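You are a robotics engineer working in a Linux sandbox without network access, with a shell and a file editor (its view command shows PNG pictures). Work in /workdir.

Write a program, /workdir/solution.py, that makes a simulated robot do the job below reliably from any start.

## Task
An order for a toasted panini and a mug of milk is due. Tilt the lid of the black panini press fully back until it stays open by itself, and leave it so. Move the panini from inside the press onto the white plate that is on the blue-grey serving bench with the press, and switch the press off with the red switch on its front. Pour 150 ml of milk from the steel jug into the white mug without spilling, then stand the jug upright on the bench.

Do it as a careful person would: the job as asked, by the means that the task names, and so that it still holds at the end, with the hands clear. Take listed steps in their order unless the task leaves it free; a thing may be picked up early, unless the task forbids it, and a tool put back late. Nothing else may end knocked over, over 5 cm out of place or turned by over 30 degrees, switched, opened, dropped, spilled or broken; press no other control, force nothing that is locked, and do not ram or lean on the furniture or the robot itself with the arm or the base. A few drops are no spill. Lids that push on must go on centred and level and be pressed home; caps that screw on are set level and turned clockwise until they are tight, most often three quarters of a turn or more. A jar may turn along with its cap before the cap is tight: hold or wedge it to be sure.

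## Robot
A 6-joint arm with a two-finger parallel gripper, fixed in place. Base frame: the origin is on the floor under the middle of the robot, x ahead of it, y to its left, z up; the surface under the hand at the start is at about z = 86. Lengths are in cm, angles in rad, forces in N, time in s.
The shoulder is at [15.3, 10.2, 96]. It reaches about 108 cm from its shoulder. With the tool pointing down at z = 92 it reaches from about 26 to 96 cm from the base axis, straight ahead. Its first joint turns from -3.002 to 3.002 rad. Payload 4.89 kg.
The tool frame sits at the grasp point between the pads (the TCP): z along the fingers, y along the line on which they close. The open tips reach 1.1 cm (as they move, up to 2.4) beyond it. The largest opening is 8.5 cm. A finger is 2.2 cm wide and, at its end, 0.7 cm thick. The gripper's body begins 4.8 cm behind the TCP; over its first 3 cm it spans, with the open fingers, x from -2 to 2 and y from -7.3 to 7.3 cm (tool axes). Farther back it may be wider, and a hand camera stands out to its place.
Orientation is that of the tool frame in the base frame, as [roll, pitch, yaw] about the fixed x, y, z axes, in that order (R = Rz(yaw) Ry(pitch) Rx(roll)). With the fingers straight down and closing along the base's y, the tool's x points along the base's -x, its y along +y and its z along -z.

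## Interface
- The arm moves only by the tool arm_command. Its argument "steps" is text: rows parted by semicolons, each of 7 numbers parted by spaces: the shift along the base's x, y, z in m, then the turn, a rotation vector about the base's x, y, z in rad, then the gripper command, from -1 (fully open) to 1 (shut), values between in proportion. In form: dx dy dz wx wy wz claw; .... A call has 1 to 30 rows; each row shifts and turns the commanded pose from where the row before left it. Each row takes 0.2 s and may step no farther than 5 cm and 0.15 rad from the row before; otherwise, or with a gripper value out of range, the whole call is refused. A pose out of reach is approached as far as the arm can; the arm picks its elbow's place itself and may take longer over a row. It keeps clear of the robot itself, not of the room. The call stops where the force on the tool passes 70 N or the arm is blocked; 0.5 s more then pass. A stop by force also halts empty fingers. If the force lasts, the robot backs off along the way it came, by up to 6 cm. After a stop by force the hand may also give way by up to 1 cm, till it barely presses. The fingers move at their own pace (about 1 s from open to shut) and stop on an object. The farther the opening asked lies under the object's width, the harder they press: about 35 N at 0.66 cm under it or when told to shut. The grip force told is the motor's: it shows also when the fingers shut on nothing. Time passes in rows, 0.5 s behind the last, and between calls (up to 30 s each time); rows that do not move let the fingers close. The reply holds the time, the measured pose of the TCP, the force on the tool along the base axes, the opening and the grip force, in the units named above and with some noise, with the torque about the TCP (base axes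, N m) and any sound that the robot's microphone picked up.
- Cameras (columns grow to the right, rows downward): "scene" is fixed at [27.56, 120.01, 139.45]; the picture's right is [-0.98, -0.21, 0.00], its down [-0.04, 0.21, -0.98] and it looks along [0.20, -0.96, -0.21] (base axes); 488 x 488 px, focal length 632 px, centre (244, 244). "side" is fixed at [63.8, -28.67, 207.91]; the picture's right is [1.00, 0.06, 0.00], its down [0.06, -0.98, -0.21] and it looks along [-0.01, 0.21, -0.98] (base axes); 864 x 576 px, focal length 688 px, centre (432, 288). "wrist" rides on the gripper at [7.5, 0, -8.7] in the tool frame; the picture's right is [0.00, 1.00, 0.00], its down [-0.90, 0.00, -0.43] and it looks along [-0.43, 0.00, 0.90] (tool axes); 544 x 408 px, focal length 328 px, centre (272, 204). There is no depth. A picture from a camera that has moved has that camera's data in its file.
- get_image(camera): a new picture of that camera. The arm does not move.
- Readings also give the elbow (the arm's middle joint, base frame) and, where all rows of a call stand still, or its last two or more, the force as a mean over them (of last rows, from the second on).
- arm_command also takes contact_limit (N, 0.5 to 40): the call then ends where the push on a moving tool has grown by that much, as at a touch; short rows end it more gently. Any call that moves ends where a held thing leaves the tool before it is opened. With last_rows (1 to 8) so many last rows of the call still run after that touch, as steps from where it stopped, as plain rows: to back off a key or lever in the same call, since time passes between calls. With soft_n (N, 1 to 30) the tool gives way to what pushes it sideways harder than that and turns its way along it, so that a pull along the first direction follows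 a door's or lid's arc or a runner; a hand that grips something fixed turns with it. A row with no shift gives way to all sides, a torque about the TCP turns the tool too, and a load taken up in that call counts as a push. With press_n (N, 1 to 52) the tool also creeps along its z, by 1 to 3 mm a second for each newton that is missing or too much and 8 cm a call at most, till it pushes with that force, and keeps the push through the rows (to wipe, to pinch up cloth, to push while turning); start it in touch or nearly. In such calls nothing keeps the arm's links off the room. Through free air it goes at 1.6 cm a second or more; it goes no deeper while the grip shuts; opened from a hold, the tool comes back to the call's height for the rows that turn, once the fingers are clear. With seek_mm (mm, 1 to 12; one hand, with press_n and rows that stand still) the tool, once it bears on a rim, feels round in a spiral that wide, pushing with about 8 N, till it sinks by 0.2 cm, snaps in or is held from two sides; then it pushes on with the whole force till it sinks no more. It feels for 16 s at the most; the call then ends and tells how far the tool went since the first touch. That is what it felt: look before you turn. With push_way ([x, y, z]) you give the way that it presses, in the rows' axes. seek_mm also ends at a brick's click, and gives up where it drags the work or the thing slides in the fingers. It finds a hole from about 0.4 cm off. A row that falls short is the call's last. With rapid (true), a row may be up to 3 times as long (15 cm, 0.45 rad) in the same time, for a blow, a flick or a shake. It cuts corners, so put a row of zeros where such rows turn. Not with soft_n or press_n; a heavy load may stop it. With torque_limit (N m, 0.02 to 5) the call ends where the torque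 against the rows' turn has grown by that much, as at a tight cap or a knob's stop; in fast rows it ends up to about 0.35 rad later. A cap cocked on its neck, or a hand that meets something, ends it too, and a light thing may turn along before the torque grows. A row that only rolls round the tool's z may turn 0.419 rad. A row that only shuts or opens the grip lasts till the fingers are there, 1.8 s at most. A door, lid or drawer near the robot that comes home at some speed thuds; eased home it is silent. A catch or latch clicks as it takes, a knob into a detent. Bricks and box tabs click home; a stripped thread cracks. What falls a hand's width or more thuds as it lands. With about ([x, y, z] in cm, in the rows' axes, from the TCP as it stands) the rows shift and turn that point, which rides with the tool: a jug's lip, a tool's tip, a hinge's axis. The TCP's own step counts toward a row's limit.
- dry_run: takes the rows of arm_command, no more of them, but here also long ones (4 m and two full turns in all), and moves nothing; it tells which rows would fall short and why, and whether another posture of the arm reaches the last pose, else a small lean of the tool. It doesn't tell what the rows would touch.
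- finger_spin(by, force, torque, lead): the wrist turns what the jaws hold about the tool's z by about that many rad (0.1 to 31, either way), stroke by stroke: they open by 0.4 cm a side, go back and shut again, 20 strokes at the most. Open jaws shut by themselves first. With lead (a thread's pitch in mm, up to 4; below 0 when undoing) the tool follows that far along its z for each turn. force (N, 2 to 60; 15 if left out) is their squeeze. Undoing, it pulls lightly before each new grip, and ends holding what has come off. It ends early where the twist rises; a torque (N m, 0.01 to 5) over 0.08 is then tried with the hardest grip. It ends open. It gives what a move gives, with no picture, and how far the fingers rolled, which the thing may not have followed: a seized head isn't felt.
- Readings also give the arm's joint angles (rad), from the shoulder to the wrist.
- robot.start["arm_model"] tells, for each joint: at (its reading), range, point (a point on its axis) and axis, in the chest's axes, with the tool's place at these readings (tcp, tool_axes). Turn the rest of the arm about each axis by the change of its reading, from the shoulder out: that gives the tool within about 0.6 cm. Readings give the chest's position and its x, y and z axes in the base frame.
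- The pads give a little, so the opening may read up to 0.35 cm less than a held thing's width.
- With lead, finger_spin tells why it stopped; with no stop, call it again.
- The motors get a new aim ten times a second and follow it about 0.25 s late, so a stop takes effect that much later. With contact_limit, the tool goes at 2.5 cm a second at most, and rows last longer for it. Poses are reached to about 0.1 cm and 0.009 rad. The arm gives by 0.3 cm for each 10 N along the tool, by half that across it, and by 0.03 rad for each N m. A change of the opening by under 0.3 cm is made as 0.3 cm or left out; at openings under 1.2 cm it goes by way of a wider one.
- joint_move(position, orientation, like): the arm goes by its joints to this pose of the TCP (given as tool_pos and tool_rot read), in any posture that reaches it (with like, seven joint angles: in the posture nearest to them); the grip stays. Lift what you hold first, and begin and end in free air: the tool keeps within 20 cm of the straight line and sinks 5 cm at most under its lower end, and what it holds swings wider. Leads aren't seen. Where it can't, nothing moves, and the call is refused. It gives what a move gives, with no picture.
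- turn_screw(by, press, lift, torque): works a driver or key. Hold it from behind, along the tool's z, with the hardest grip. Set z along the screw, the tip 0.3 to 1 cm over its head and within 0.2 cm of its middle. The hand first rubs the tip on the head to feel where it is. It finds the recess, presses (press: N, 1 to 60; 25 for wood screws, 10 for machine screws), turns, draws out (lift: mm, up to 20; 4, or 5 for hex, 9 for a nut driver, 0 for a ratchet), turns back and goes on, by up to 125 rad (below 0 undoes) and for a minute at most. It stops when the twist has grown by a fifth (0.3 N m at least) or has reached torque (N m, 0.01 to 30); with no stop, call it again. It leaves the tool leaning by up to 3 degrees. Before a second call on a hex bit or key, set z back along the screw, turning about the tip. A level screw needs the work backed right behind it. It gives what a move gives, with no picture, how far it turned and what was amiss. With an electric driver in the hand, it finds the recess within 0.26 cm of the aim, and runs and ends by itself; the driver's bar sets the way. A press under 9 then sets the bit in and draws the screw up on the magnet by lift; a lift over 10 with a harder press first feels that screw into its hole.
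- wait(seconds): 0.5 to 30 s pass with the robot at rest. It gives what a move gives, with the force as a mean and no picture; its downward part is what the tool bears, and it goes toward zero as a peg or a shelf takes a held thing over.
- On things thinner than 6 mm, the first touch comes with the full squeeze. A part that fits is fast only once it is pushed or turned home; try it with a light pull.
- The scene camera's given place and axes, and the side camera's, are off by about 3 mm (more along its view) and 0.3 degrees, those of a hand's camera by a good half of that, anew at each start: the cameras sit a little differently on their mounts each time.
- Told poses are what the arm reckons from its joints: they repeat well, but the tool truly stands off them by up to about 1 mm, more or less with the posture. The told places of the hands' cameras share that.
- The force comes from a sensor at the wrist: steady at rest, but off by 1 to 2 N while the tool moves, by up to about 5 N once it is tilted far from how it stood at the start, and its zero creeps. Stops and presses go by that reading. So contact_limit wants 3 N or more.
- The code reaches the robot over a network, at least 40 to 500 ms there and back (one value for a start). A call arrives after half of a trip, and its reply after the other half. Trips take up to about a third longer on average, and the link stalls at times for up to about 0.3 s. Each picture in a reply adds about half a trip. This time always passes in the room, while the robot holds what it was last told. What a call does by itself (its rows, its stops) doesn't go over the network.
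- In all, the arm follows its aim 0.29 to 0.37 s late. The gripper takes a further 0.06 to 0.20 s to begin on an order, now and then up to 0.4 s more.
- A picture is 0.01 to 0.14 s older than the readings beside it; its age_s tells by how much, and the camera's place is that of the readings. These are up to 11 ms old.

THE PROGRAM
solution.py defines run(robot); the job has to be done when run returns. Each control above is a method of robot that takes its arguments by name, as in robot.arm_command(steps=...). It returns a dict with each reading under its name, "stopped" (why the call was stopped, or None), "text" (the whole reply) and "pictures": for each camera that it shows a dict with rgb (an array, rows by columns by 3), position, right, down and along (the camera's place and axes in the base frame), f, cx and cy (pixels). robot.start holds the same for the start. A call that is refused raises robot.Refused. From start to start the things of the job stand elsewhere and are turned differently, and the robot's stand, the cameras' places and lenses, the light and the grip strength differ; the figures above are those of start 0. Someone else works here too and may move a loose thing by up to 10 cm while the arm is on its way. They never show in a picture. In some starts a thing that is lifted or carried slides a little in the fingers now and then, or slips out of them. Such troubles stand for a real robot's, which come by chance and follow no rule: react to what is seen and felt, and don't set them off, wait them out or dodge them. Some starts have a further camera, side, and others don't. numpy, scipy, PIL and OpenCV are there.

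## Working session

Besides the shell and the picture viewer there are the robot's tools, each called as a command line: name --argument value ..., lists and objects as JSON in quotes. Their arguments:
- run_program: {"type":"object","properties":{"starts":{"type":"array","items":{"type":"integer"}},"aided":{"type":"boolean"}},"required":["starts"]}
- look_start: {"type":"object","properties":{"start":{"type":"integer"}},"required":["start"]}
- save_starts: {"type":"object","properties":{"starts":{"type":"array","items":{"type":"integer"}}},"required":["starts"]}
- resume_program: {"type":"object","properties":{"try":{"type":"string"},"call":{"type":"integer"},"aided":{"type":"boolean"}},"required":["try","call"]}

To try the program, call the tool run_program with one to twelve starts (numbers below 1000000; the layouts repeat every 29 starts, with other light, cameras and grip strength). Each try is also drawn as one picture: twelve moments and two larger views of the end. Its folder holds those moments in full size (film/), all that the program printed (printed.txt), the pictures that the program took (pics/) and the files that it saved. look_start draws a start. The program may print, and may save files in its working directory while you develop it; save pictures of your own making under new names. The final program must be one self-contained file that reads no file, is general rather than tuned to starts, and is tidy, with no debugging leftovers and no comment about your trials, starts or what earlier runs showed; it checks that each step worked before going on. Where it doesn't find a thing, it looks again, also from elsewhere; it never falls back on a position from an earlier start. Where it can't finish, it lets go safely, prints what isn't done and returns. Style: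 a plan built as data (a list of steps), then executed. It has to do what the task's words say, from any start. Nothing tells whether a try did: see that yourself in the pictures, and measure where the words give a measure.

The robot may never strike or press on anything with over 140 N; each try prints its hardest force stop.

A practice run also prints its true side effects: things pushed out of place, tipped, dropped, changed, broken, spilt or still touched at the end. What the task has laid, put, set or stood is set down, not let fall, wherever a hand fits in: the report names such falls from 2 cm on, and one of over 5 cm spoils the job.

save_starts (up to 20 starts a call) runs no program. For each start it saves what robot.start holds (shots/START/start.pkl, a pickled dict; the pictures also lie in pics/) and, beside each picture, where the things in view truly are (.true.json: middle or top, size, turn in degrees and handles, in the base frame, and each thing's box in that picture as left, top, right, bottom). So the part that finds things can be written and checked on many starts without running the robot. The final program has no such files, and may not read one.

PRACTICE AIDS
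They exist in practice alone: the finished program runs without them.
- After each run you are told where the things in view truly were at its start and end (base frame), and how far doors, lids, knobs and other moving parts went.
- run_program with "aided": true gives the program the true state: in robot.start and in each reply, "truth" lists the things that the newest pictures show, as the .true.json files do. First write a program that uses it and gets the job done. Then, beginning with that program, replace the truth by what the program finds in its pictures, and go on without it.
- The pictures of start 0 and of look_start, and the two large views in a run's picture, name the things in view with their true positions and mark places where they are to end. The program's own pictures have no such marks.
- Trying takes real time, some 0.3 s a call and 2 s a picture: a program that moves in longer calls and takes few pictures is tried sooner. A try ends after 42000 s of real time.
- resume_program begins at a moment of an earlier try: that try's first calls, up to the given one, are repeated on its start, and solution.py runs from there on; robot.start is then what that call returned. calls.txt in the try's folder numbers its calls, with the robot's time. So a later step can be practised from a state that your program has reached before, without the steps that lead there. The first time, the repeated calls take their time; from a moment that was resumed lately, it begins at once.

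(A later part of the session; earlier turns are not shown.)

```bash
cd /workdir && wc -l src/*.py && cat src/a_head.py src/b_arm.py
```

```text
  127 src/a_head.py
  191 src/b_arm.py
   40 src/c_milk.py
  345 src/d_vision.py
  618 src/e_job.py
 1321 total
"""Serve a toasted panini and a mug of milk.

Lengths are in cm and angles in rad. Places are in the robot's base frame unless
a comment names another one. Everything is located with the wrist camera.
"""
from collections import namedtuple

import cv2
import numpy as np
from scipy.spatial.transform import Rotation

MILK_ML = 150.0
MILK_SHORTFALL = 8.0  # a pour that is short by more than this is topped up

BENCH = 86.0
UP = np.array([0.0, 0.0, 1.0])
DEG = np.pi / 180

# The gripper, and the wrist camera in the tool frame (axes: right, down, along).
FULL_OPENING = 8.5
CAMERA_PLACE = np.array([7.5, 0.0, -8.72])
CAMERA_AXES = np.array([[0.0, -0.9026, -0.4304], [1.0, 0.0, 0.0], [0.0, -0.4304, 0.9026]])

# The press in its own frame: origin on the bench under the hinge, x to its back.
HINGE = np.array([0.0, 0.0, 7.1])
BAR_REACH, BAR_RADIUS = 30.1, 1.1
BAR_SHUT, BAR_OPEN = 14.2 * DEG, 102.7 * DEG
GRILL_MIDDLE = np.array([-15.3, 0.0, 5.8])
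SWITCH = np.array([-25.4, -11.0, 2.7])
LAMP = np.array([-24.85, -8.5, 2.7])

PANINI_LENGTH, PANINI_WIDTH, PANINI_HEIGHT = 26.8, 6.3, 3.7
PLATE_RADIUS, PLATE_HEIGHT = 10.0, 2.0

# The mug in its own frame: origin under its axis, x to its handle.
MUG_RADIUS, MUG_BORE, MUG_HEIGHT, MUG_HANDLE = 3.9, 3.5, 9.5, 7.7

# The jug in its own frame: origin under its axis, x to its spout.
JUG_RADIUS, JUG_HEIGHT, JUG_HANDLE = 4.3, 11.0, 8.15
JUG_LIP = np.array([4.3, 0.0, JUG_HEIGHT])
JUG_HELD_AT = 7.0


class Trouble(Exception):
    """A step did not go as it should."""


# ---------------------------------------------------------------- geometry

def unit(vector):
    vector = np.asarray(vector, float)
    return vector / np.linalg.norm(vector)


def turn(x=0.0, y=0.0, z=0.0):
    """Rotation matrix of a rotation vector."""
    return Rotation.from_rotvec([x, y, z]).as_matrix()


def wrapped(angle):
    return (angle + np.pi) % (2 * np.pi) - np.pi


def heading(yaw):
    return np.array([np.cos(yaw), np.sin(yaw), 0.0])


def axes(z, x):
    """Rotation matrix with the given z axis and an x axis as near to x as can be."""
    z = unit(z)
    x = unit(np.asarray(x, float) - z * np.dot(x, z))
    return np.column_stack([x, np.cross(z, x), z])


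class Pose:
    """A rigid placement; `a @ b` chains two, and calling one moves points."""

    def __init__(self, pos=(0.0, 0.0, 0.0), rot=np.eye(3)):
        self.pos, self.rot = np.array(pos, float), np.array(rot, float)

    def __call__(self, points):
        return np.asarray(points, float) @ self.rot.T + self.pos

    def __matmul__(self, other):
        return Pose(self(other.pos), self.rot @ other.rot)

    def inverse(self):
        return Pose(-self.pos @ self.rot, self.rot.T)

    def shifted(self, shift):
        return Pose(self.pos + shift, self.rot)

    def raised(self, height):
        return self.shifted(height * UP)

    def step_to(self, other):
        """Shift and rotation vector that lead to the other pose."""
        return other.pos - self.pos, Rotation.from_matrix(other.rot @ self.rot.T).as_rotvec()

    def distance(self, other):
        """Distance along the bench."""
        return float(np.hypot(*(other.pos - self.pos)[:2]))

    @property
    def yaw(self):
        return float(np.arctan2(self.rot[1, 0], self.rot[0, 0]))


def standing(x, y, yaw=0.0, height=0.0):
    return Pose([x, y, BENCH + height], turn(z=yaw))


def line(start, end, step=4.0, swing=0.12):
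    """Poses along the straight way from start (left out) to end."""
    shift, rotvec = start.step_to(end)
    count = int(max(1, np.ceil(np.linalg.norm(shift) / step), np.ceil(np.linalg.norm(rotvec) / swing)))
    return [Pose(start.pos + shift * k, turn(*(rotvec * k)) @ start.rot)
            for k in np.arange(1, count + 1) / count]


def camera_pose(place, target, down=(1.0, 0.0, 0.0)):
    """Tool pose that puts the wrist camera at a place, looking at a target."""
    frame = axes(np.subtract(target, place), down)
    rot = np.column_stack([-frame[:, 1], frame[:, 0], frame[:, 2]]) @ CAMERA_AXES.T
    return Pose(place - rot @ CAMERA_PLACE, rot)


# ---------------------------------------------------------------- the arm

ARM_ROOT = np.array([6.0, 0.0, 96.0])
UPPER_ARM, FOREARM, WRIST_LINK, HAND = 42.5, 39.2, 10.0, 24.2
UPPER_ARM_OFFSET, FOREARM_OFFSET, WRIST_OFFSET = 13.8, 0.7, 13.4
TOOL_AT_ZERO = np.array([[-1.0, 0.0, 0.0], [0.0, 0.0, 1.0], [0.0, 1.0, 0.0]])
JOINT_LOW = np.array([-2.9, -1.55, 0.25, -1.05, 0.3, -3.0])
JOINT_HIGH = np.array([2.9, 1.85, 2.76, 4.65, 2.84, 3.0])

# Balls (x, y, z, radius) that cover the hand and its camera, in the tool frame.
HAND_BALLS = np.array(
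    [[0, 0, -20, 4.2], [0, 0, -16, 4.2], [0, 0, -12, 4.2], [0, 0, -8, 3.4], [4, 0, -11, 2], [7.8, 0, -10, 2.4]]
    + [[0, side * y, z, r] for side in (-1, 1) for y, z, r in ((5, -6, 2.3), (5.2, -3, 1.7), (4.6, 0, 1.2))])


def joints_for(pose):
    """Joint angles that put the tool at a pose, or None where there are none."""
    wrist = pose.pos - HAND * pose.rot[:, 2] - ARM_ROOT
    radius = np.hypot(wrist[0], wrist[1])
    if radius < WRIST_OFFSET + 2:
        return None
    pan = np.arctan2(wrist[1], wrist[0]) - np.arcsin(WRIST_OFFSET / radius)
    rot = turn(z=-pan) @ pose.rot
    bend = np.arccos(np.clip(rot[1, 2], -1, 1))
    lean = np.arctan2(-rot[0, 2], -rot[2, 2])
    out = np.sqrt(radius ** 2 - WRIST_OFFSET ** 2) - WRIST_LINK * np.cos(lean)
    up = wrist[2] + WRIST_LINK * np.sin(lean)
    cosine = (out ** 2 + up ** 2 - UPPER_ARM ** 2 - FOREARM ** 2) / (2 * UPPER_ARM * FOREARM)
    if abs(cosine) > 1:
        return None
    elbow = np.arccos(cosine)
    lift = np.arctan2(out, up) - np.arctan2(FOREARM * np.sin(elbow), UPPER_ARM + FOREARM * cosine)
    roll = turn(x=bend) @ turn(y=-lean) @ rot @ TOOL_AT_ZERO.T
    return np.array([pan, lift, elbow, lift + elbow - lean, bend, np.arctan2(roll[0, 2], roll[0, 0])])


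def reachable(pose):
    """Joint angles for a pose if they all lie well inside their ranges, else None."""
    joints = joints_for(pose)
    inside = joints is not None and np.all(joints > JOINT_LOW) and np.all(joints < JOINT_HIGH)
    return joints if inside else None


def within_reach(pose):
    """The pose, with the tool leaned outward just as far as the arm needs to reach it."""
    outward = np.cross(unit((pose.pos - ARM_ROOT) * [1, 1, 0]), UP)
    for lean in np.arange(0, 25, 3) * DEG:
        leaned = Pose(pose.pos, turn(*(lean * outward)) @ pose.rot)
        joints = joints_for(leaned)
        if joints is not None and joints[2] > JOINT_LOW[2] + 0.1:
            return leaned
    return pose


def arm_at(joints):
    """Tool pose at these joint angles, and balls that cover the arm's links."""
    pan, lift, elbow, flex, bend, roll = joints
    lean = lift + elbow - flex
    side = np.array([0.0, 1.0, 0.0])
    middle = UPPER_ARM * np.array([np.sin(lift), 0, np.cos(lift)])
    end = middle + FOREARM * np.array([np.sin(lift + elbow), 0, np.cos(lift + elbow)])
    wrist = end + WRIST_OFFSET * side + WRIST_LINK * np.array([np.cos(lean), 0, -np.sin(lean)])
    balls = [[*(middle * k + UPPER_ARM_OFFSET * side), 7.0 if k in (0, 1) else 5.5] for k in np.linspace(0, 1, 9)]
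    balls += [[*(middle + (end - middle) * k + FOREARM_OFFSET * side), 4.5] for k in np.linspace(0, 1, 9)]
    balls += [[*(end + k * side), 5.5] for k in (FOREARM_OFFSET, WRIST_OFFSET / 2, WRIST_OFFSET)]
    balls = np.array(balls + [[*wrist, 5.5]])
    root = Pose(ARM_ROOT, turn(z=pan))
    rot = turn(y=lean) @ turn(x=-bend) @ turn(y=roll) @ TOOL_AT_ZERO
    return root @ Pose(wrist + HAND * rot[:, 2], rot), placed(root, balls)


def placed(pose, balls):
    return np.column_stack([pose(balls[:, :3]), balls[:, 3]])


def block(pose, middle, half_x, half_y, rounding, height):
    """An upright obstacle with a rounded rectangle for its outline."""
    return [*pose([*middle, 0.0])[:2], pose.yaw, half_x, half_y, rounding, BENCH + height]


def clearance(balls, blocks):
    """Least gap between any of the balls and any of the blocks."""
    if not len(balls) or not len(blocks):
        return np.inf
    x, y, yaw, half_x, half_y, rounding, top = np.array(blocks).T
    dx, dy = balls[:, 0, None] - x, balls[:, 1, None] - y
    out_x = np.abs(dx * np.cos(yaw) + dy * np.sin(yaw)) - half_x
    out_y = np.abs(dy * np.cos(yaw) - dx * np.sin(yaw)) - half_y
    beside = np.hypot(out_x.clip(0), out_y.clip(0)) + np.maximum(out_x, out_y).clip(None, 0) - rounding
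    above = balls[:, 2, None] - top
    gap = np.hypot(beside.clip(0), above.clip(0)) + np.maximum(beside, above).clip(None, 0)
    return float(np.min(gap - balls[:, 3, None]))


def path_clearance(poses, blocks, load=np.zeros((0, 4))):
    """Least gap of the arm, the hand and its load on a path; -inf if the arm can't follow it."""
    least, before = np.inf, None
    for pose in poses:
        joints = reachable(pose)
        if joints is None or (before is not None and np.max(np.abs(joints - before)) > 1.0):
            return -np.inf
        links = arm_at(joints)[1]
        balls = np.vstack([links, placed(pose, HAND_BALLS), placed(pose, load)])
        least = min(least, clearance(balls, blocks), np.min(links[:, 2] - links[:, 3]) - BENCH)
        before = joints
    return least


def swing(start, end, step, swing_step):
    """Poses from start (left out) to end with every joint moving evenly."""
    first, last = joints_for(start), joints_for(end)
    if first is None or last is None:
        return line(start, end, step, swing_step)
    poses = [arm_at(first + (last - first) * k)[0] for k in np.linspace(0, 1, 21)]
    steps = np.array([[np.linalg.norm(part) for part in a.step_to(b)] for a, b in zip(poses, poses[1:])])
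    count = int(max(1, np.ceil(20 * np.max(steps / [step, swing_step]))))
    return [arm_at(first + (last - first) * k)[0] for k in np.arange(1, count + 1) / count]


class Arm:
    """Moves the arm and the fingers, and keeps the latest readings."""

    def __init__(self, robot):
        self.robot = robot
        self.reading = robot.start
        self.opening = FULL_OPENING

    @property
    def pose(self):
        return Pose(self.reading['tool_pos'], Rotation.from_euler('xyz', self.reading['tool_rot']).as_matrix())

    @property
    def width(self):
        return self.reading['width']

    @property
    def squeeze(self):
        return self.reading['grip_force']

    def send(self, steps, **limits):
        """Run (shift, rotation vector) steps; returns why they were stopped, or None."""
        claw = np.clip(1 - 2 * self.opening / FULL_OPENING, -1, 1)
        rows = [' '.join('%.5f' % value for value in (*shift / 100, *rotvec, claw)) for shift, rotvec in steps]
        for first in range(0, len(rows), 30):
            self.reading = self.robot.arm_command(steps='; '.join(rows[first:first + 30]), **limits)
            if self.reading['stopped']:
                return self.reading['stopped']
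        return None

    def steps_through(self, poses, step=4.8, swing_step=0.145):
        dense = [self.pose]
        for pose in poses:
            dense += line(dense[-1], pose, step, swing_step)
        return [a.step_to(b) for a, b in zip(dense, dense[1:])]

    def follow(self, poses, step=4.8, swing_step=0.145):
        """Go through the poses, expecting to meet nothing."""
        stopped = self.send(self.steps_through(poses, step, swing_step))
        if stopped:
            raise Trouble('a move was stopped: ' + stopped)

    def move(self, pose, step=4.0, swing_step=0.12):
        self.follow([pose], step, swing_step)

    def feel(self, pose, force, step=0.3):
        """Go slowly towards a pose; tells whether something was touched on the way."""
        return bool(self.send(self.steps_through([pose], step), contact_limit=force))

    def grip(self, opening):
        self.opening = opening
        self.send([(np.zeros(3), np.zeros(3))])

    def wait(self, seconds):
        self.reading = self.robot.wait(seconds=seconds)

    def route(self, goal, blocks, load=np.zeros((0, 4)), step=4.5, swing_step=0.135):
        """The lowest way to a pose that keeps clear of the blocks, or None."""
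        start = self.pose
        ends = [path_clearance([pose], blocks, load) for pose in (start, goal)]
        wanted = min([3.0] + [gap - 0.3 for gap in ends if np.isfinite(gap)])
        for height in BENCH + np.array([0, 18, 24, 30, 38, 46]):
            first, last = (within_reach(pose.raised(height - pose.pos[2])) if height > pose.pos[2] else pose
                           for pose in (start, goal))
            poses = [] if first is start else line(start, first, step, swing_step)
            poses += swing(first, last, step, swing_step)
            poses += [] if last is goal else line(last, goal, step, swing_step)
            if path_clearance(poses, blocks, load) >= wanted:
                return poses
        return None
```

```bash
cd /workdir && cat src/c_milk.py src/d_vision.py
```

```text
# ---------------------------------------------------------------- the milk

# The insides of the two vessels: heights over the base, and the radius at each.
INSIDE = {'jug': np.array([[0.2, 1.5, 4.1, 7.0, 10.0, JUG_HEIGHT], [4.15, 4.16, 4.0, 3.7, 3.35, 3.4]]),
          'mug': np.array([[0.6, MUG_HEIGHT], [3.3, MUG_BORE]])}
POUR_SILL = np.array([4.25, 0.0, 11.2])


def bore(vessel, height):
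    return np.interp(height, *INSIDE[vessel])


def milk_under(vessel, point, tilt=0.0):
    """Millilitres in a tilted vessel when the milk's surface goes through a point of it."""
    edges = np.linspace(*INSIDE[vessel][0, [0, -1]], 1001)
    heights = (edges[1:] + edges[:-1]) / 2
    radii = bore(vessel, heights)
    shore = point[0] + (heights - point[2]) / np.tan(max(tilt, 1e-6))
    half = np.arccos(np.clip(shore / radii, -1, 1))
    return float(np.sum(radii ** 2 * (half - np.sin(half) * np.cos(half))) * (edges[1] - edges[0]))


def tilt_that_leaves(millilitres):
    """The tilt at which the jug keeps this much and no more."""
    tilts = np.arange(92, 15, -1.0) * DEG
    return float(np.interp(millilitres, [milk_under('jug', POUR_SILL, tilt) for tilt in tilts], tilts))


class Pour(namedtuple('Pour', 'mug direction lift ready')):
    """A way to pour: the jug starts `lift` over the bench, and its lip is over the mug by the tilt `ready`."""

    def jug_at(self, tilt):
        gap = np.interp(tilt, [10 * DEG, self.ready], [MUG_RADIUS + 1.6, 1.3])
        wall_room = ((MUG_RADIUS - gap) * np.cos(tilt) + 0.3) / max(np.sin(tilt), 0.1)
        camera_room = 3.5 - 6.7 * np.cos(tilt)
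        height = max(self.lift + JUG_HEIGHT * np.cos(tilt), MUG_HEIGHT + max(2.2, wall_room, camera_room))
        rot = turn(z=self.direction) @ turn(y=tilt)
        return Pose(self.mug.pos - gap * heading(self.direction) + height * UP - rot @ JUG_LIP, rot)


# ---------------------------------------------------------------- vision

def box_corners(xs, ys, zs):
    return np.array([[x, y, z] for x in xs for y in ys for z in zs], float)


def circle(radius, height, angles):
    """Points of a level circle, and their outward normals."""
    normals = np.column_stack([np.cos(angles), np.sin(angles), np.zeros(len(angles))])
    return np.reshape(radius, (-1, 1)) * normals + height * UP, normals


def around(count):
    return (np.arange(count) + 0.5) * 2 * np.pi / count - np.pi


def segment(start, end, normal, count):
    return np.linspace(start, end, count), np.tile(np.array(normal, float), (count, 1))


def joined(*outlines):
    return tuple(np.vstack(part) for part in zip(*outlines))


def both_sides(*outlines):
    """The outlines together with their mirror images in y."""
    points, normals = joined(*outlines)
    return joined((points, normals), (points * [1, -1, 1], normals * [1, -1, 1]))


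def jug_rim(angles):
    """The teardrop that the jug's rim makes, at angles from the spout."""
    near = [circle(np.interp(np.abs(a) / DEG, *JUG_RIM), JUG_HEIGHT, a)[0] for a in (angles - 0.03, angles, angles + 0.03)]
    normals = np.cross(near[2] - near[0], UP)
    return near[1], normals / np.linalg.norm(normals, axis=1, keepdims=True)


def on_lid(angle, outline):
    """An outline of the lid, given from the hinge, in the press's frame."""
    return HINGE + outline[0] @ turn(y=angle).T, outline[1] @ turn(y=angle).T


# Distance of the jug's rim from its axis, by degrees from the spout.
JUG_RIM = np.array([[0, 5, 10, 15, 20, 25, 30, 35, 45, 180], [4.35, 4.3, 4.15, 3.96, 3.77, 3.63, 3.53, 3.47, 3.44, 3.44]])
JUG_HANDLE_EDGES = both_sides(segment([-4.4, 0.7, 9.5], [-6.2, 0.7, 9.5], [0, 1, 0], 5),
                              segment([-6.6, 0.7, 9.2], [-7.6, 0.7, 8.2], [0, 1, 0], 4))
MUG_HANDLE_TOP = segment([4.7, 0, 8.2], [6.8, 0, 7.6], [0, 1, 0], 6)
SHUT_PRESS = both_sides(on_lid(11.5 * DEG, segment([-21, 14.4, 4], [-10, 14.4, 4], [0, 1, 0], 8)),
                        segment([-30.15, 0.5, 14.4], [-30.15, 8, 14.4], [-1, 0, 0], 10),
                        segment([-29.7, 9.7, 14.3], [-28.6, 10.8, 14.3], [-0.7, 0.7, 0], 3),
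                        segment([-27.2, 11.7, 14.2], [-25, 11.7, 13.8], [0, 1, 0], 4),
                        segment([-23.55, 12.2, 12.5], [-23.55, 13, 12.5], [-1, 0, 0], 2))
LID_UNDERSIDE = both_sides(segment([-22, 14, 1], [-4, 14, 1], [0, 1, 0], 12),
                           segment([-24.3, 1, 1], [-24.3, 13, 1], [-1, 0, 0], 4),
                           segment([-23.2, 1, 1], [-23.2, 13, 1], [-1, 0, 0], 4),
                           segment([-1.5, 8.5, 0], [-1.5, 13, 0], [1, 0, 0], 3))
PANINI_OUTLINE = both_sides(segment([-11, 3.0, 2], [11, 3.0, 2], [0, 1, 0], 12),
                            segment([13.2, 0.3, 2], [13.0, 1.6, 2], [1, 0, 0], 4),
                            segment([-13.2, 0.3, 2], [-13.0, 1.6, 2], [-1, 0, 0], 4))


class View:
    """A wrist picture that can be probed at points in space; hidden points give NaN."""

    def __init__(self, picture, tool, width, held, grasp):
        self.tool = tool
        self.camera = tool @ Pose(CAMERA_PLACE, CAMERA_AXES)
        self.focal, self.centre = picture['f'], np.array([picture['cx'], picture['cy']]) - 0.5
        self.rgb = cv2.GaussianBlur(np.asarray(picture['rgb'], np.float32), (0, 0), 0.7)
        red, green, blue = np.moveaxis(self.rgb, 2, 0)
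        self.bare_shade = np.log(self.rgb.mean(axis=2) + 25)
        hidden = np.zeros(red.shape, np.uint8)
        for corners in self.hand_parts(width) + self.load_parts(held, grasp):
            cv2.fillConvexPoly(hidden, cv2.convexHull(self.pixels(tool(corners)).astype(np.int32)), 1)
        self.shade = np.where(hidden, np.nan, self.bare_shade).astype(np.float32)
        self.warmth = np.where(hidden, np.nan, (red - blue) / (red + blue + 80)).astype(np.float32)
        self.redness = np.where(hidden, np.nan, (red - green) / (red + green + 30)).astype(np.float32)

    @staticmethod
    def hand_parts(width):
        half, tip = width / 2, np.interp(width, [0, 5, FULL_OPENING], [2.7, 2.3, 1.4])
        parts = [box_corners((-1.4, 1.4), (half - 0.3, half + 1.7), (tip - 4.2, tip)),
                 np.vstack([box_corners((-2, 2), (half - 0.2, half + 3.4), (tip - 4.2, tip - 5)),
                            box_corners((-2, 2), (1.5, 7.3), (-6.0,))])]
        return parts + [part * [1, -1, 1] for part in parts]

    @staticmethod
    def load_parts(held, grasp):
        if held == 'panini':
            return [grasp(box_corners((-7, 7), (-3.3, 3.3), (0.5, 3.2)))]
        if held == 'jug':
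            points, normals = jug_rim(around(36))
            return [grasp(np.vstack([points + 0.2 * normals, circle(JUG_RADIUS, 0, around(18))[0]]))]
        return []

    def pixels(self, points):
        local = (points - self.camera.pos.astype(np.float32)) @ self.camera.rot.astype(np.float32)
        return (self.focal * local[..., :2] / np.maximum(local[..., 2:], 0.5) + self.centre).astype(np.float32)

    def probe(self, image, points):
        """Values of an image where the points (rows by columns by 3) show."""
        return cv2.remap(image, self.pixels(points), None, cv2.INTER_LINEAR, borderValue=(np.nan,) * 4)


# Judges give, for an outline laid at many poses, how well each of its points agrees with a view.

def across(view, image, place, outline, *offsets):
    points, normals = outline
    return [view.probe(image, place(points + offset * normals)) for offset in offsets]


def tint(points, image):
    return lambda view, place: view.probe(getattr(view, image), place(points))


def edge(outline, width, contrast, image='shade'):
    """Higher inside the outline than outside; a negative contrast asks for the opposite."""
    def judge(view, place):
        inner, outer = across(view, getattr(view, image), place, outline, -width, width)
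        return np.tanh((inner - outer) / contrast)
    return judge


def ridge(outline, width, contrast):
    """Brighter on the outline than on both sides of it."""
    def judge(view, place):
        inner, middle, outer = across(view, view.shade, place, outline, -width, 0, width)
        return np.tanh((middle - np.maximum(inner, outer)) / contrast)
    return judge


def seam(outline, width, contrast, image='shade'):
    """Changing across the outline, in whichever way, more than along it."""
    sideways = (outline[0], np.cross(outline[1], UP))

    def judge(view, place):
        inner, middle, outer = across(view, getattr(view, image), place, outline, -width, 0, width)
        back, ahead = across(view, getattr(view, image), place, sideways, -width, width)
        return (np.tanh((np.abs(middle - inner) + np.abs(middle - outer)) / contrast)
                - np.tanh((np.abs(middle - back) + np.abs(middle - ahead)) / contrast))
    return judge


def streak(outline, width, contrast):
    """A thin line or an edge of any kind, also on what the hand holds."""
    def judge(view, place):
        steps = np.abs(np.diff(across(view, view.bare_shade, place, outline, *np.linspace(-width, width, 5)), axis=0))
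        return np.tanh(np.tensordot([0.3, 0.5, 0.5, 0.3], steps, 1) / contrast)
    return judge


def agreement(views, judges, base, changes, share):
    """Mean verdict for each change (shift, rotation vector) of a pose; at least a share must be in view."""
    scores = []
    for chunk in np.array_split(changes, len(changes) // 4000 + 1):
        rots = (base.rot @ Rotation.from_rotvec(chunk[:, 3:]).as_matrix()).transpose(0, 2, 1).astype(np.float32)
        origins = base(chunk[:, :3])[:, None].astype(np.float32)

        def place(points):
            return points.astype(np.float32) @ rots + origins

        verdicts = np.hstack([judge(view, place) for view in views for judge in judges])
        seen = np.isfinite(verdicts).sum(axis=1)
        scores.append(np.nansum(verdicts, axis=1) / np.maximum(seen, share * verdicts.shape[1] / len(views)))
    return np.concatenate(scores)


def grid(spans, steps):
    ranges = [np.arange(-round(span / step), round(span / step) + 1) * step if step else [0.0]
              for span, step in zip(spans, steps)]
    return np.stack(np.meshgrid(*ranges, indexing='ij'), axis=-1).reshape(-1, 6)


def changed(pose, change):
    return pose @ Pose(change[:3], turn(*change[3:]))


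def fit(views, judges, guess, spans, steps, share=0.7, halvings=3):
    """The pose near a guess that agrees best with the views, and its score.

    Spans and steps are for x, y, z and the turns about them, in the guess's frame."""
    changes = grid(spans, steps)
    for level in range(2 * halvings + 1):
        scores = agreement(views, judges, guess, changes, share)
        best = changes[np.argmax(scores)]
        finer = np.array(steps) / 2 ** (level // 2 + 1)
        changes = best + grid(finer, finer)
    return changed(guess, best), float(scores.max())


def flat(x, y, yaw=0.0):
    return (x, y, 0.0, 0.0, 0.0, yaw)


def candidates(views, judges, near, reach, step, share, count=4):
    """The best places on the bench, well apart, for a round outline."""
    changes = grid(flat(min(reach, 26.0), reach), flat(step, step))
    base = standing(*near.pos[:2])
    scores = agreement(views, judges, base, changes, share)
    found = []
    for _ in range(count):
        best = changes[np.argmax(scores)]
        found.append(changed(base, best))
        scores[np.hypot(*(changes - best)[:, :2].T) < 2.5] = -np.inf
    return found


def best_of(fits, least):
    pose, score = max(fits, key=lambda item: item[1], default=(None, -np.inf))
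    return pose if score > least else None


def pixel_size(views, place):
    """How many cm a pixel covers at a place, in the nearest view."""
    return min(np.linalg.norm(view.camera.pos - place) / view.focal for view in views)


def find_plate(views, near, reach, things):
    rim = circle(PLATE_RADIUS - 0.05, PLATE_HEIGHT - 0.1, around(48))
    share = 0.3 if len(views) == 1 else 0.7
    fits = [fit(views, [edge(rim, 0.25, 0.5)], place, flat(0.6, 0.6), flat(0.2, 0.2), share)
            for place in candidates(views, [edge(rim, 0.6, 0.5)], near, reach, 0.6, share)]
    return best_of(fits, 0.55)


def mug_judges(count):
    return [ridge(circle((MUG_RADIUS + MUG_BORE) / 2, MUG_HEIGHT - 0.1, around(count)), 0.45, 0.12),
            edge(circle(MUG_RADIUS, MUG_HEIGHT - 0.2, around(count)), 0.25, 0.3)]


def find_mug(views, near, reach, things):
    share = 0.35 if len(views) == 1 else 0.7
    mug = best_of([fit(views, mug_judges(72), place, flat(0.3, 0.3), flat(0.1, 0.1), share)
                   for place in candidates(views, mug_judges(24), near, reach, 0.3, share)], 0.33)
    if mug is None:
        return None
    turned, score = fit(views, [ridge(MUG_HANDLE_TOP, 1.1, 0.3)], mug, flat(0, 0, np.pi), flat(0, 0, 4 * DEG), halvings=1)
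    return turned if score > 0.5 else Pose(mug.pos, near.rot)


def jug_judges(width):
    rim = jug_rim(around(48))
    return [seam(rim, width, 0.4), edge(rim, 0.3, 0.04, 'warmth'), seam(JUG_HANDLE_EDGES, 0.25, 0.4)]


def find_jug(views, near, reach, things):
    ring = circle(JUG_RIM[1, -1], JUG_HEIGHT, around(24))
    coarse = [seam(ring, 0.3, 0.3), edge(ring, 0.5, 0.04, 'warmth')]
    fine = jug_judges(max(0.15, 1.6 * pixel_size(views, near.pos + JUG_HEIGHT * UP)))
    fits = []
    for place in candidates(views, coarse, near, reach, 0.3, 0.7, count=6):
        colour = agreement(views, [tint(circle(2.0, JUG_HEIGHT, around(12))[0], 'warmth')], place, np.zeros((1, 6)), 0.5)
        if colour[0] < 0.22 and ('mug' not in things or place.distance(things['mug']) > MUG_RADIUS + JUG_RADIUS - 1):
            fits.append(fit(views, fine, place, flat(0.6, 0.6, np.pi), flat(0.12, 0.12, 5 * DEG)))
    return best_of(fits, 0.35)


def find_press(views, near, reach, things):
    bar = near @ Pose([-BAR_REACH, 0, 0])
    outline = (SHUT_PRESS[0] + [BAR_REACH, 0, 0], SHUT_PRESS[1])
    bar, _ = fit(views, [edge(outline, 0.9, -0.25)], bar, flat(reach, reach, 10 * DEG), flat(0.6, 0.6, 5 * DEG), halvings=1)
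    bar, score = fit(views, [edge(outline, 0.25, -0.3)], bar, flat(0.8, 0.8, 3 * DEG), flat(0.1, 0.1, 0.5 * DEG))
    return best_of([(bar @ Pose([BAR_REACH, 0, 0]), score)], 0.4)


def lid_angle(view, press):
    """How far the raised lid is tilted back, or None if its underside does not show."""
    fits = [(angle, fit([view], [edge(on_lid(angle, LID_UNDERSIDE), 0.4, -0.3)], press, (0, 1, 0.6, 0, 0, 0), (0, 0.2, 0.2, 0, 0, 0),
                        halvings=0)[1]) for angle in np.arange(60, 111, 2) * DEG]
    return best_of(fits, 0.35)


def find_switch(view, press):
    """Pose of the red rocker, or None, and whether the lamp beside it is lit."""
    face = box_corners((-0.4, 0, 0.4), (-0.45, 0, 0.45), (0,))
    judges = [tint(face, 'redness'), edge(circle(0.75, 0, around(12)), 0.3, 0.3, 'redness')]
    rocker = best_of([fit([view], judges, press @ Pose(SWITCH), flat(2.5, 1.5), flat(0.1, 0.1), halvings=0)], 0.25)
    if rocker is None:
        return None, False
    spread = np.arange(-0.6, 0.61, 0.1)
    glow = view.probe(view.rgb[..., 0], rocker(LAMP - SWITCH + box_corners(spread, spread, (0,)))[None])
    return rocker, bool(np.nanmax(glow) > 120)


def support_height(place, things):
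    """Height over the bench of what a panini at this place lies on."""
    if place.distance(things['press'] @ Pose(GRILL_MIDDLE)) < 11:
        return GRILL_MIDDLE[2]
    return PLATE_HEIGHT - 0.2 if place.distance(things['plate']) < PLATE_RADIUS else 0.0


def find_panini(views, near, reach, things):
    pose, spans = near, flat(reach, reach, np.pi / 2)
    for width, step in ((1.2, 1.0), (0.8, 0.5), (0.5, 0.3)):
        pose = standing(*pose.pos[:2], pose.yaw, support_height(pose, things))
        pose, score = fit(views, [edge(PANINI_OUTLINE, width, 0.12, 'warmth')], pose, spans, flat(step, step, 5 * step * DEG), halvings=2)
        spans = flat(2.0, 1.5, 5 * DEG)
    return best_of([(pose, score)], 0.4)


def jug_in_hand(view, seat, loose):
    """The held jug's pose in the tool frame, or None if its rim does not show.

    It is sought close by a seat or, if it may be loose, slid down and swung about the pads."""
    pads = Pose(JUG_HELD_AT * UP)
    points, normals = jug_rim(np.linspace(-85, 85, 69) * DEG)
    rim = (points - pads.pos, normals)
    if loose:
        guess, spans, steps = Pose(-1.2 * UP), (0, 0, 1.6, 0, 34 * DEG, 4 * DEG), (0, 0, 0.1, 0, DEG, 2 * DEG)
    else:
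        guess, spans, steps = Pose(), (0.8, 0.5, 0.9, 0, 0, 12 * DEG), (0.1, 0.1, 0.15, 0, 0, 3 * DEG)
    rough, _ = fit([view], [streak(rim, 0.14, 0.25)], view.tool @ seat @ pads @ guess, spans, steps, halvings=1)
    steps = np.array(steps) / 2
    found = best_of([fit([view], [streak(rim, 0.07, 0.25)], rough, 2 * steps, steps)], 0.5)
    return found and view.tool.inverse() @ found @ pads.inverse()


def wall_lines(view, vessel, near, levels):
    """For each level, how clear a line runs there on the vessel's far inner wall; None if it does not show."""
    rim = [streak(jug_rim(around(96)), 0.12, 0.25)] if vessel == 'jug' else [
        ridge(circle((MUG_RADIUS + MUG_BORE) / 2, MUG_HEIGHT - 0.1, around(96)), 0.35, 0.12),
        edge(circle(MUG_RADIUS, MUG_HEIGHT - 0.2, around(96)), 0.12, 0.3)]
    pose = best_of([fit([view], rim, near, (0.7, 0.7, 0.6, 0, 0, 0), (0.1, 0.1, 0.2, 0, 0, 0), halvings=4)], 0.4)
    if pose is None:
        return None
    away = -pose.inverse()(view.camera.pos)
    arc = np.arctan2(away[1], away[0]) + np.linspace(-50, 50, 81) * DEG
    wall = view.probe(view.bare_shade, pose([circle(bore(vessel, level), level, arc)[0] for level in levels]))
    slope = np.gradient(cv2.blur(wall, (9, 1)), levels, axis=0)
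    return np.tanh(np.abs(slope) / 0.6).mean(axis=1)


def milk_in(vessel, views, near, least, most):
    """Millilitres in a standing vessel, between two bounds, or None if too few views show it."""
    levels = np.arange(INSIDE[vessel][0, 0], 8.0, 0.02)
    lines = [found for found in (wall_lines(view, vessel, near, levels) for view in views) if found is not None]
    if len(lines) < 2:
        return None
    amounts = np.array([milk_under(vessel, level * UP) for level in levels])
    return float(amounts[np.argmax(np.nansum(lines, axis=0) * (amounts >= least) * (amounts <= most))])


FINDERS = {'press': find_press, 'plate': find_plate, 'mug': find_mug, 'jug': find_jug, 'panini': find_panini}
```

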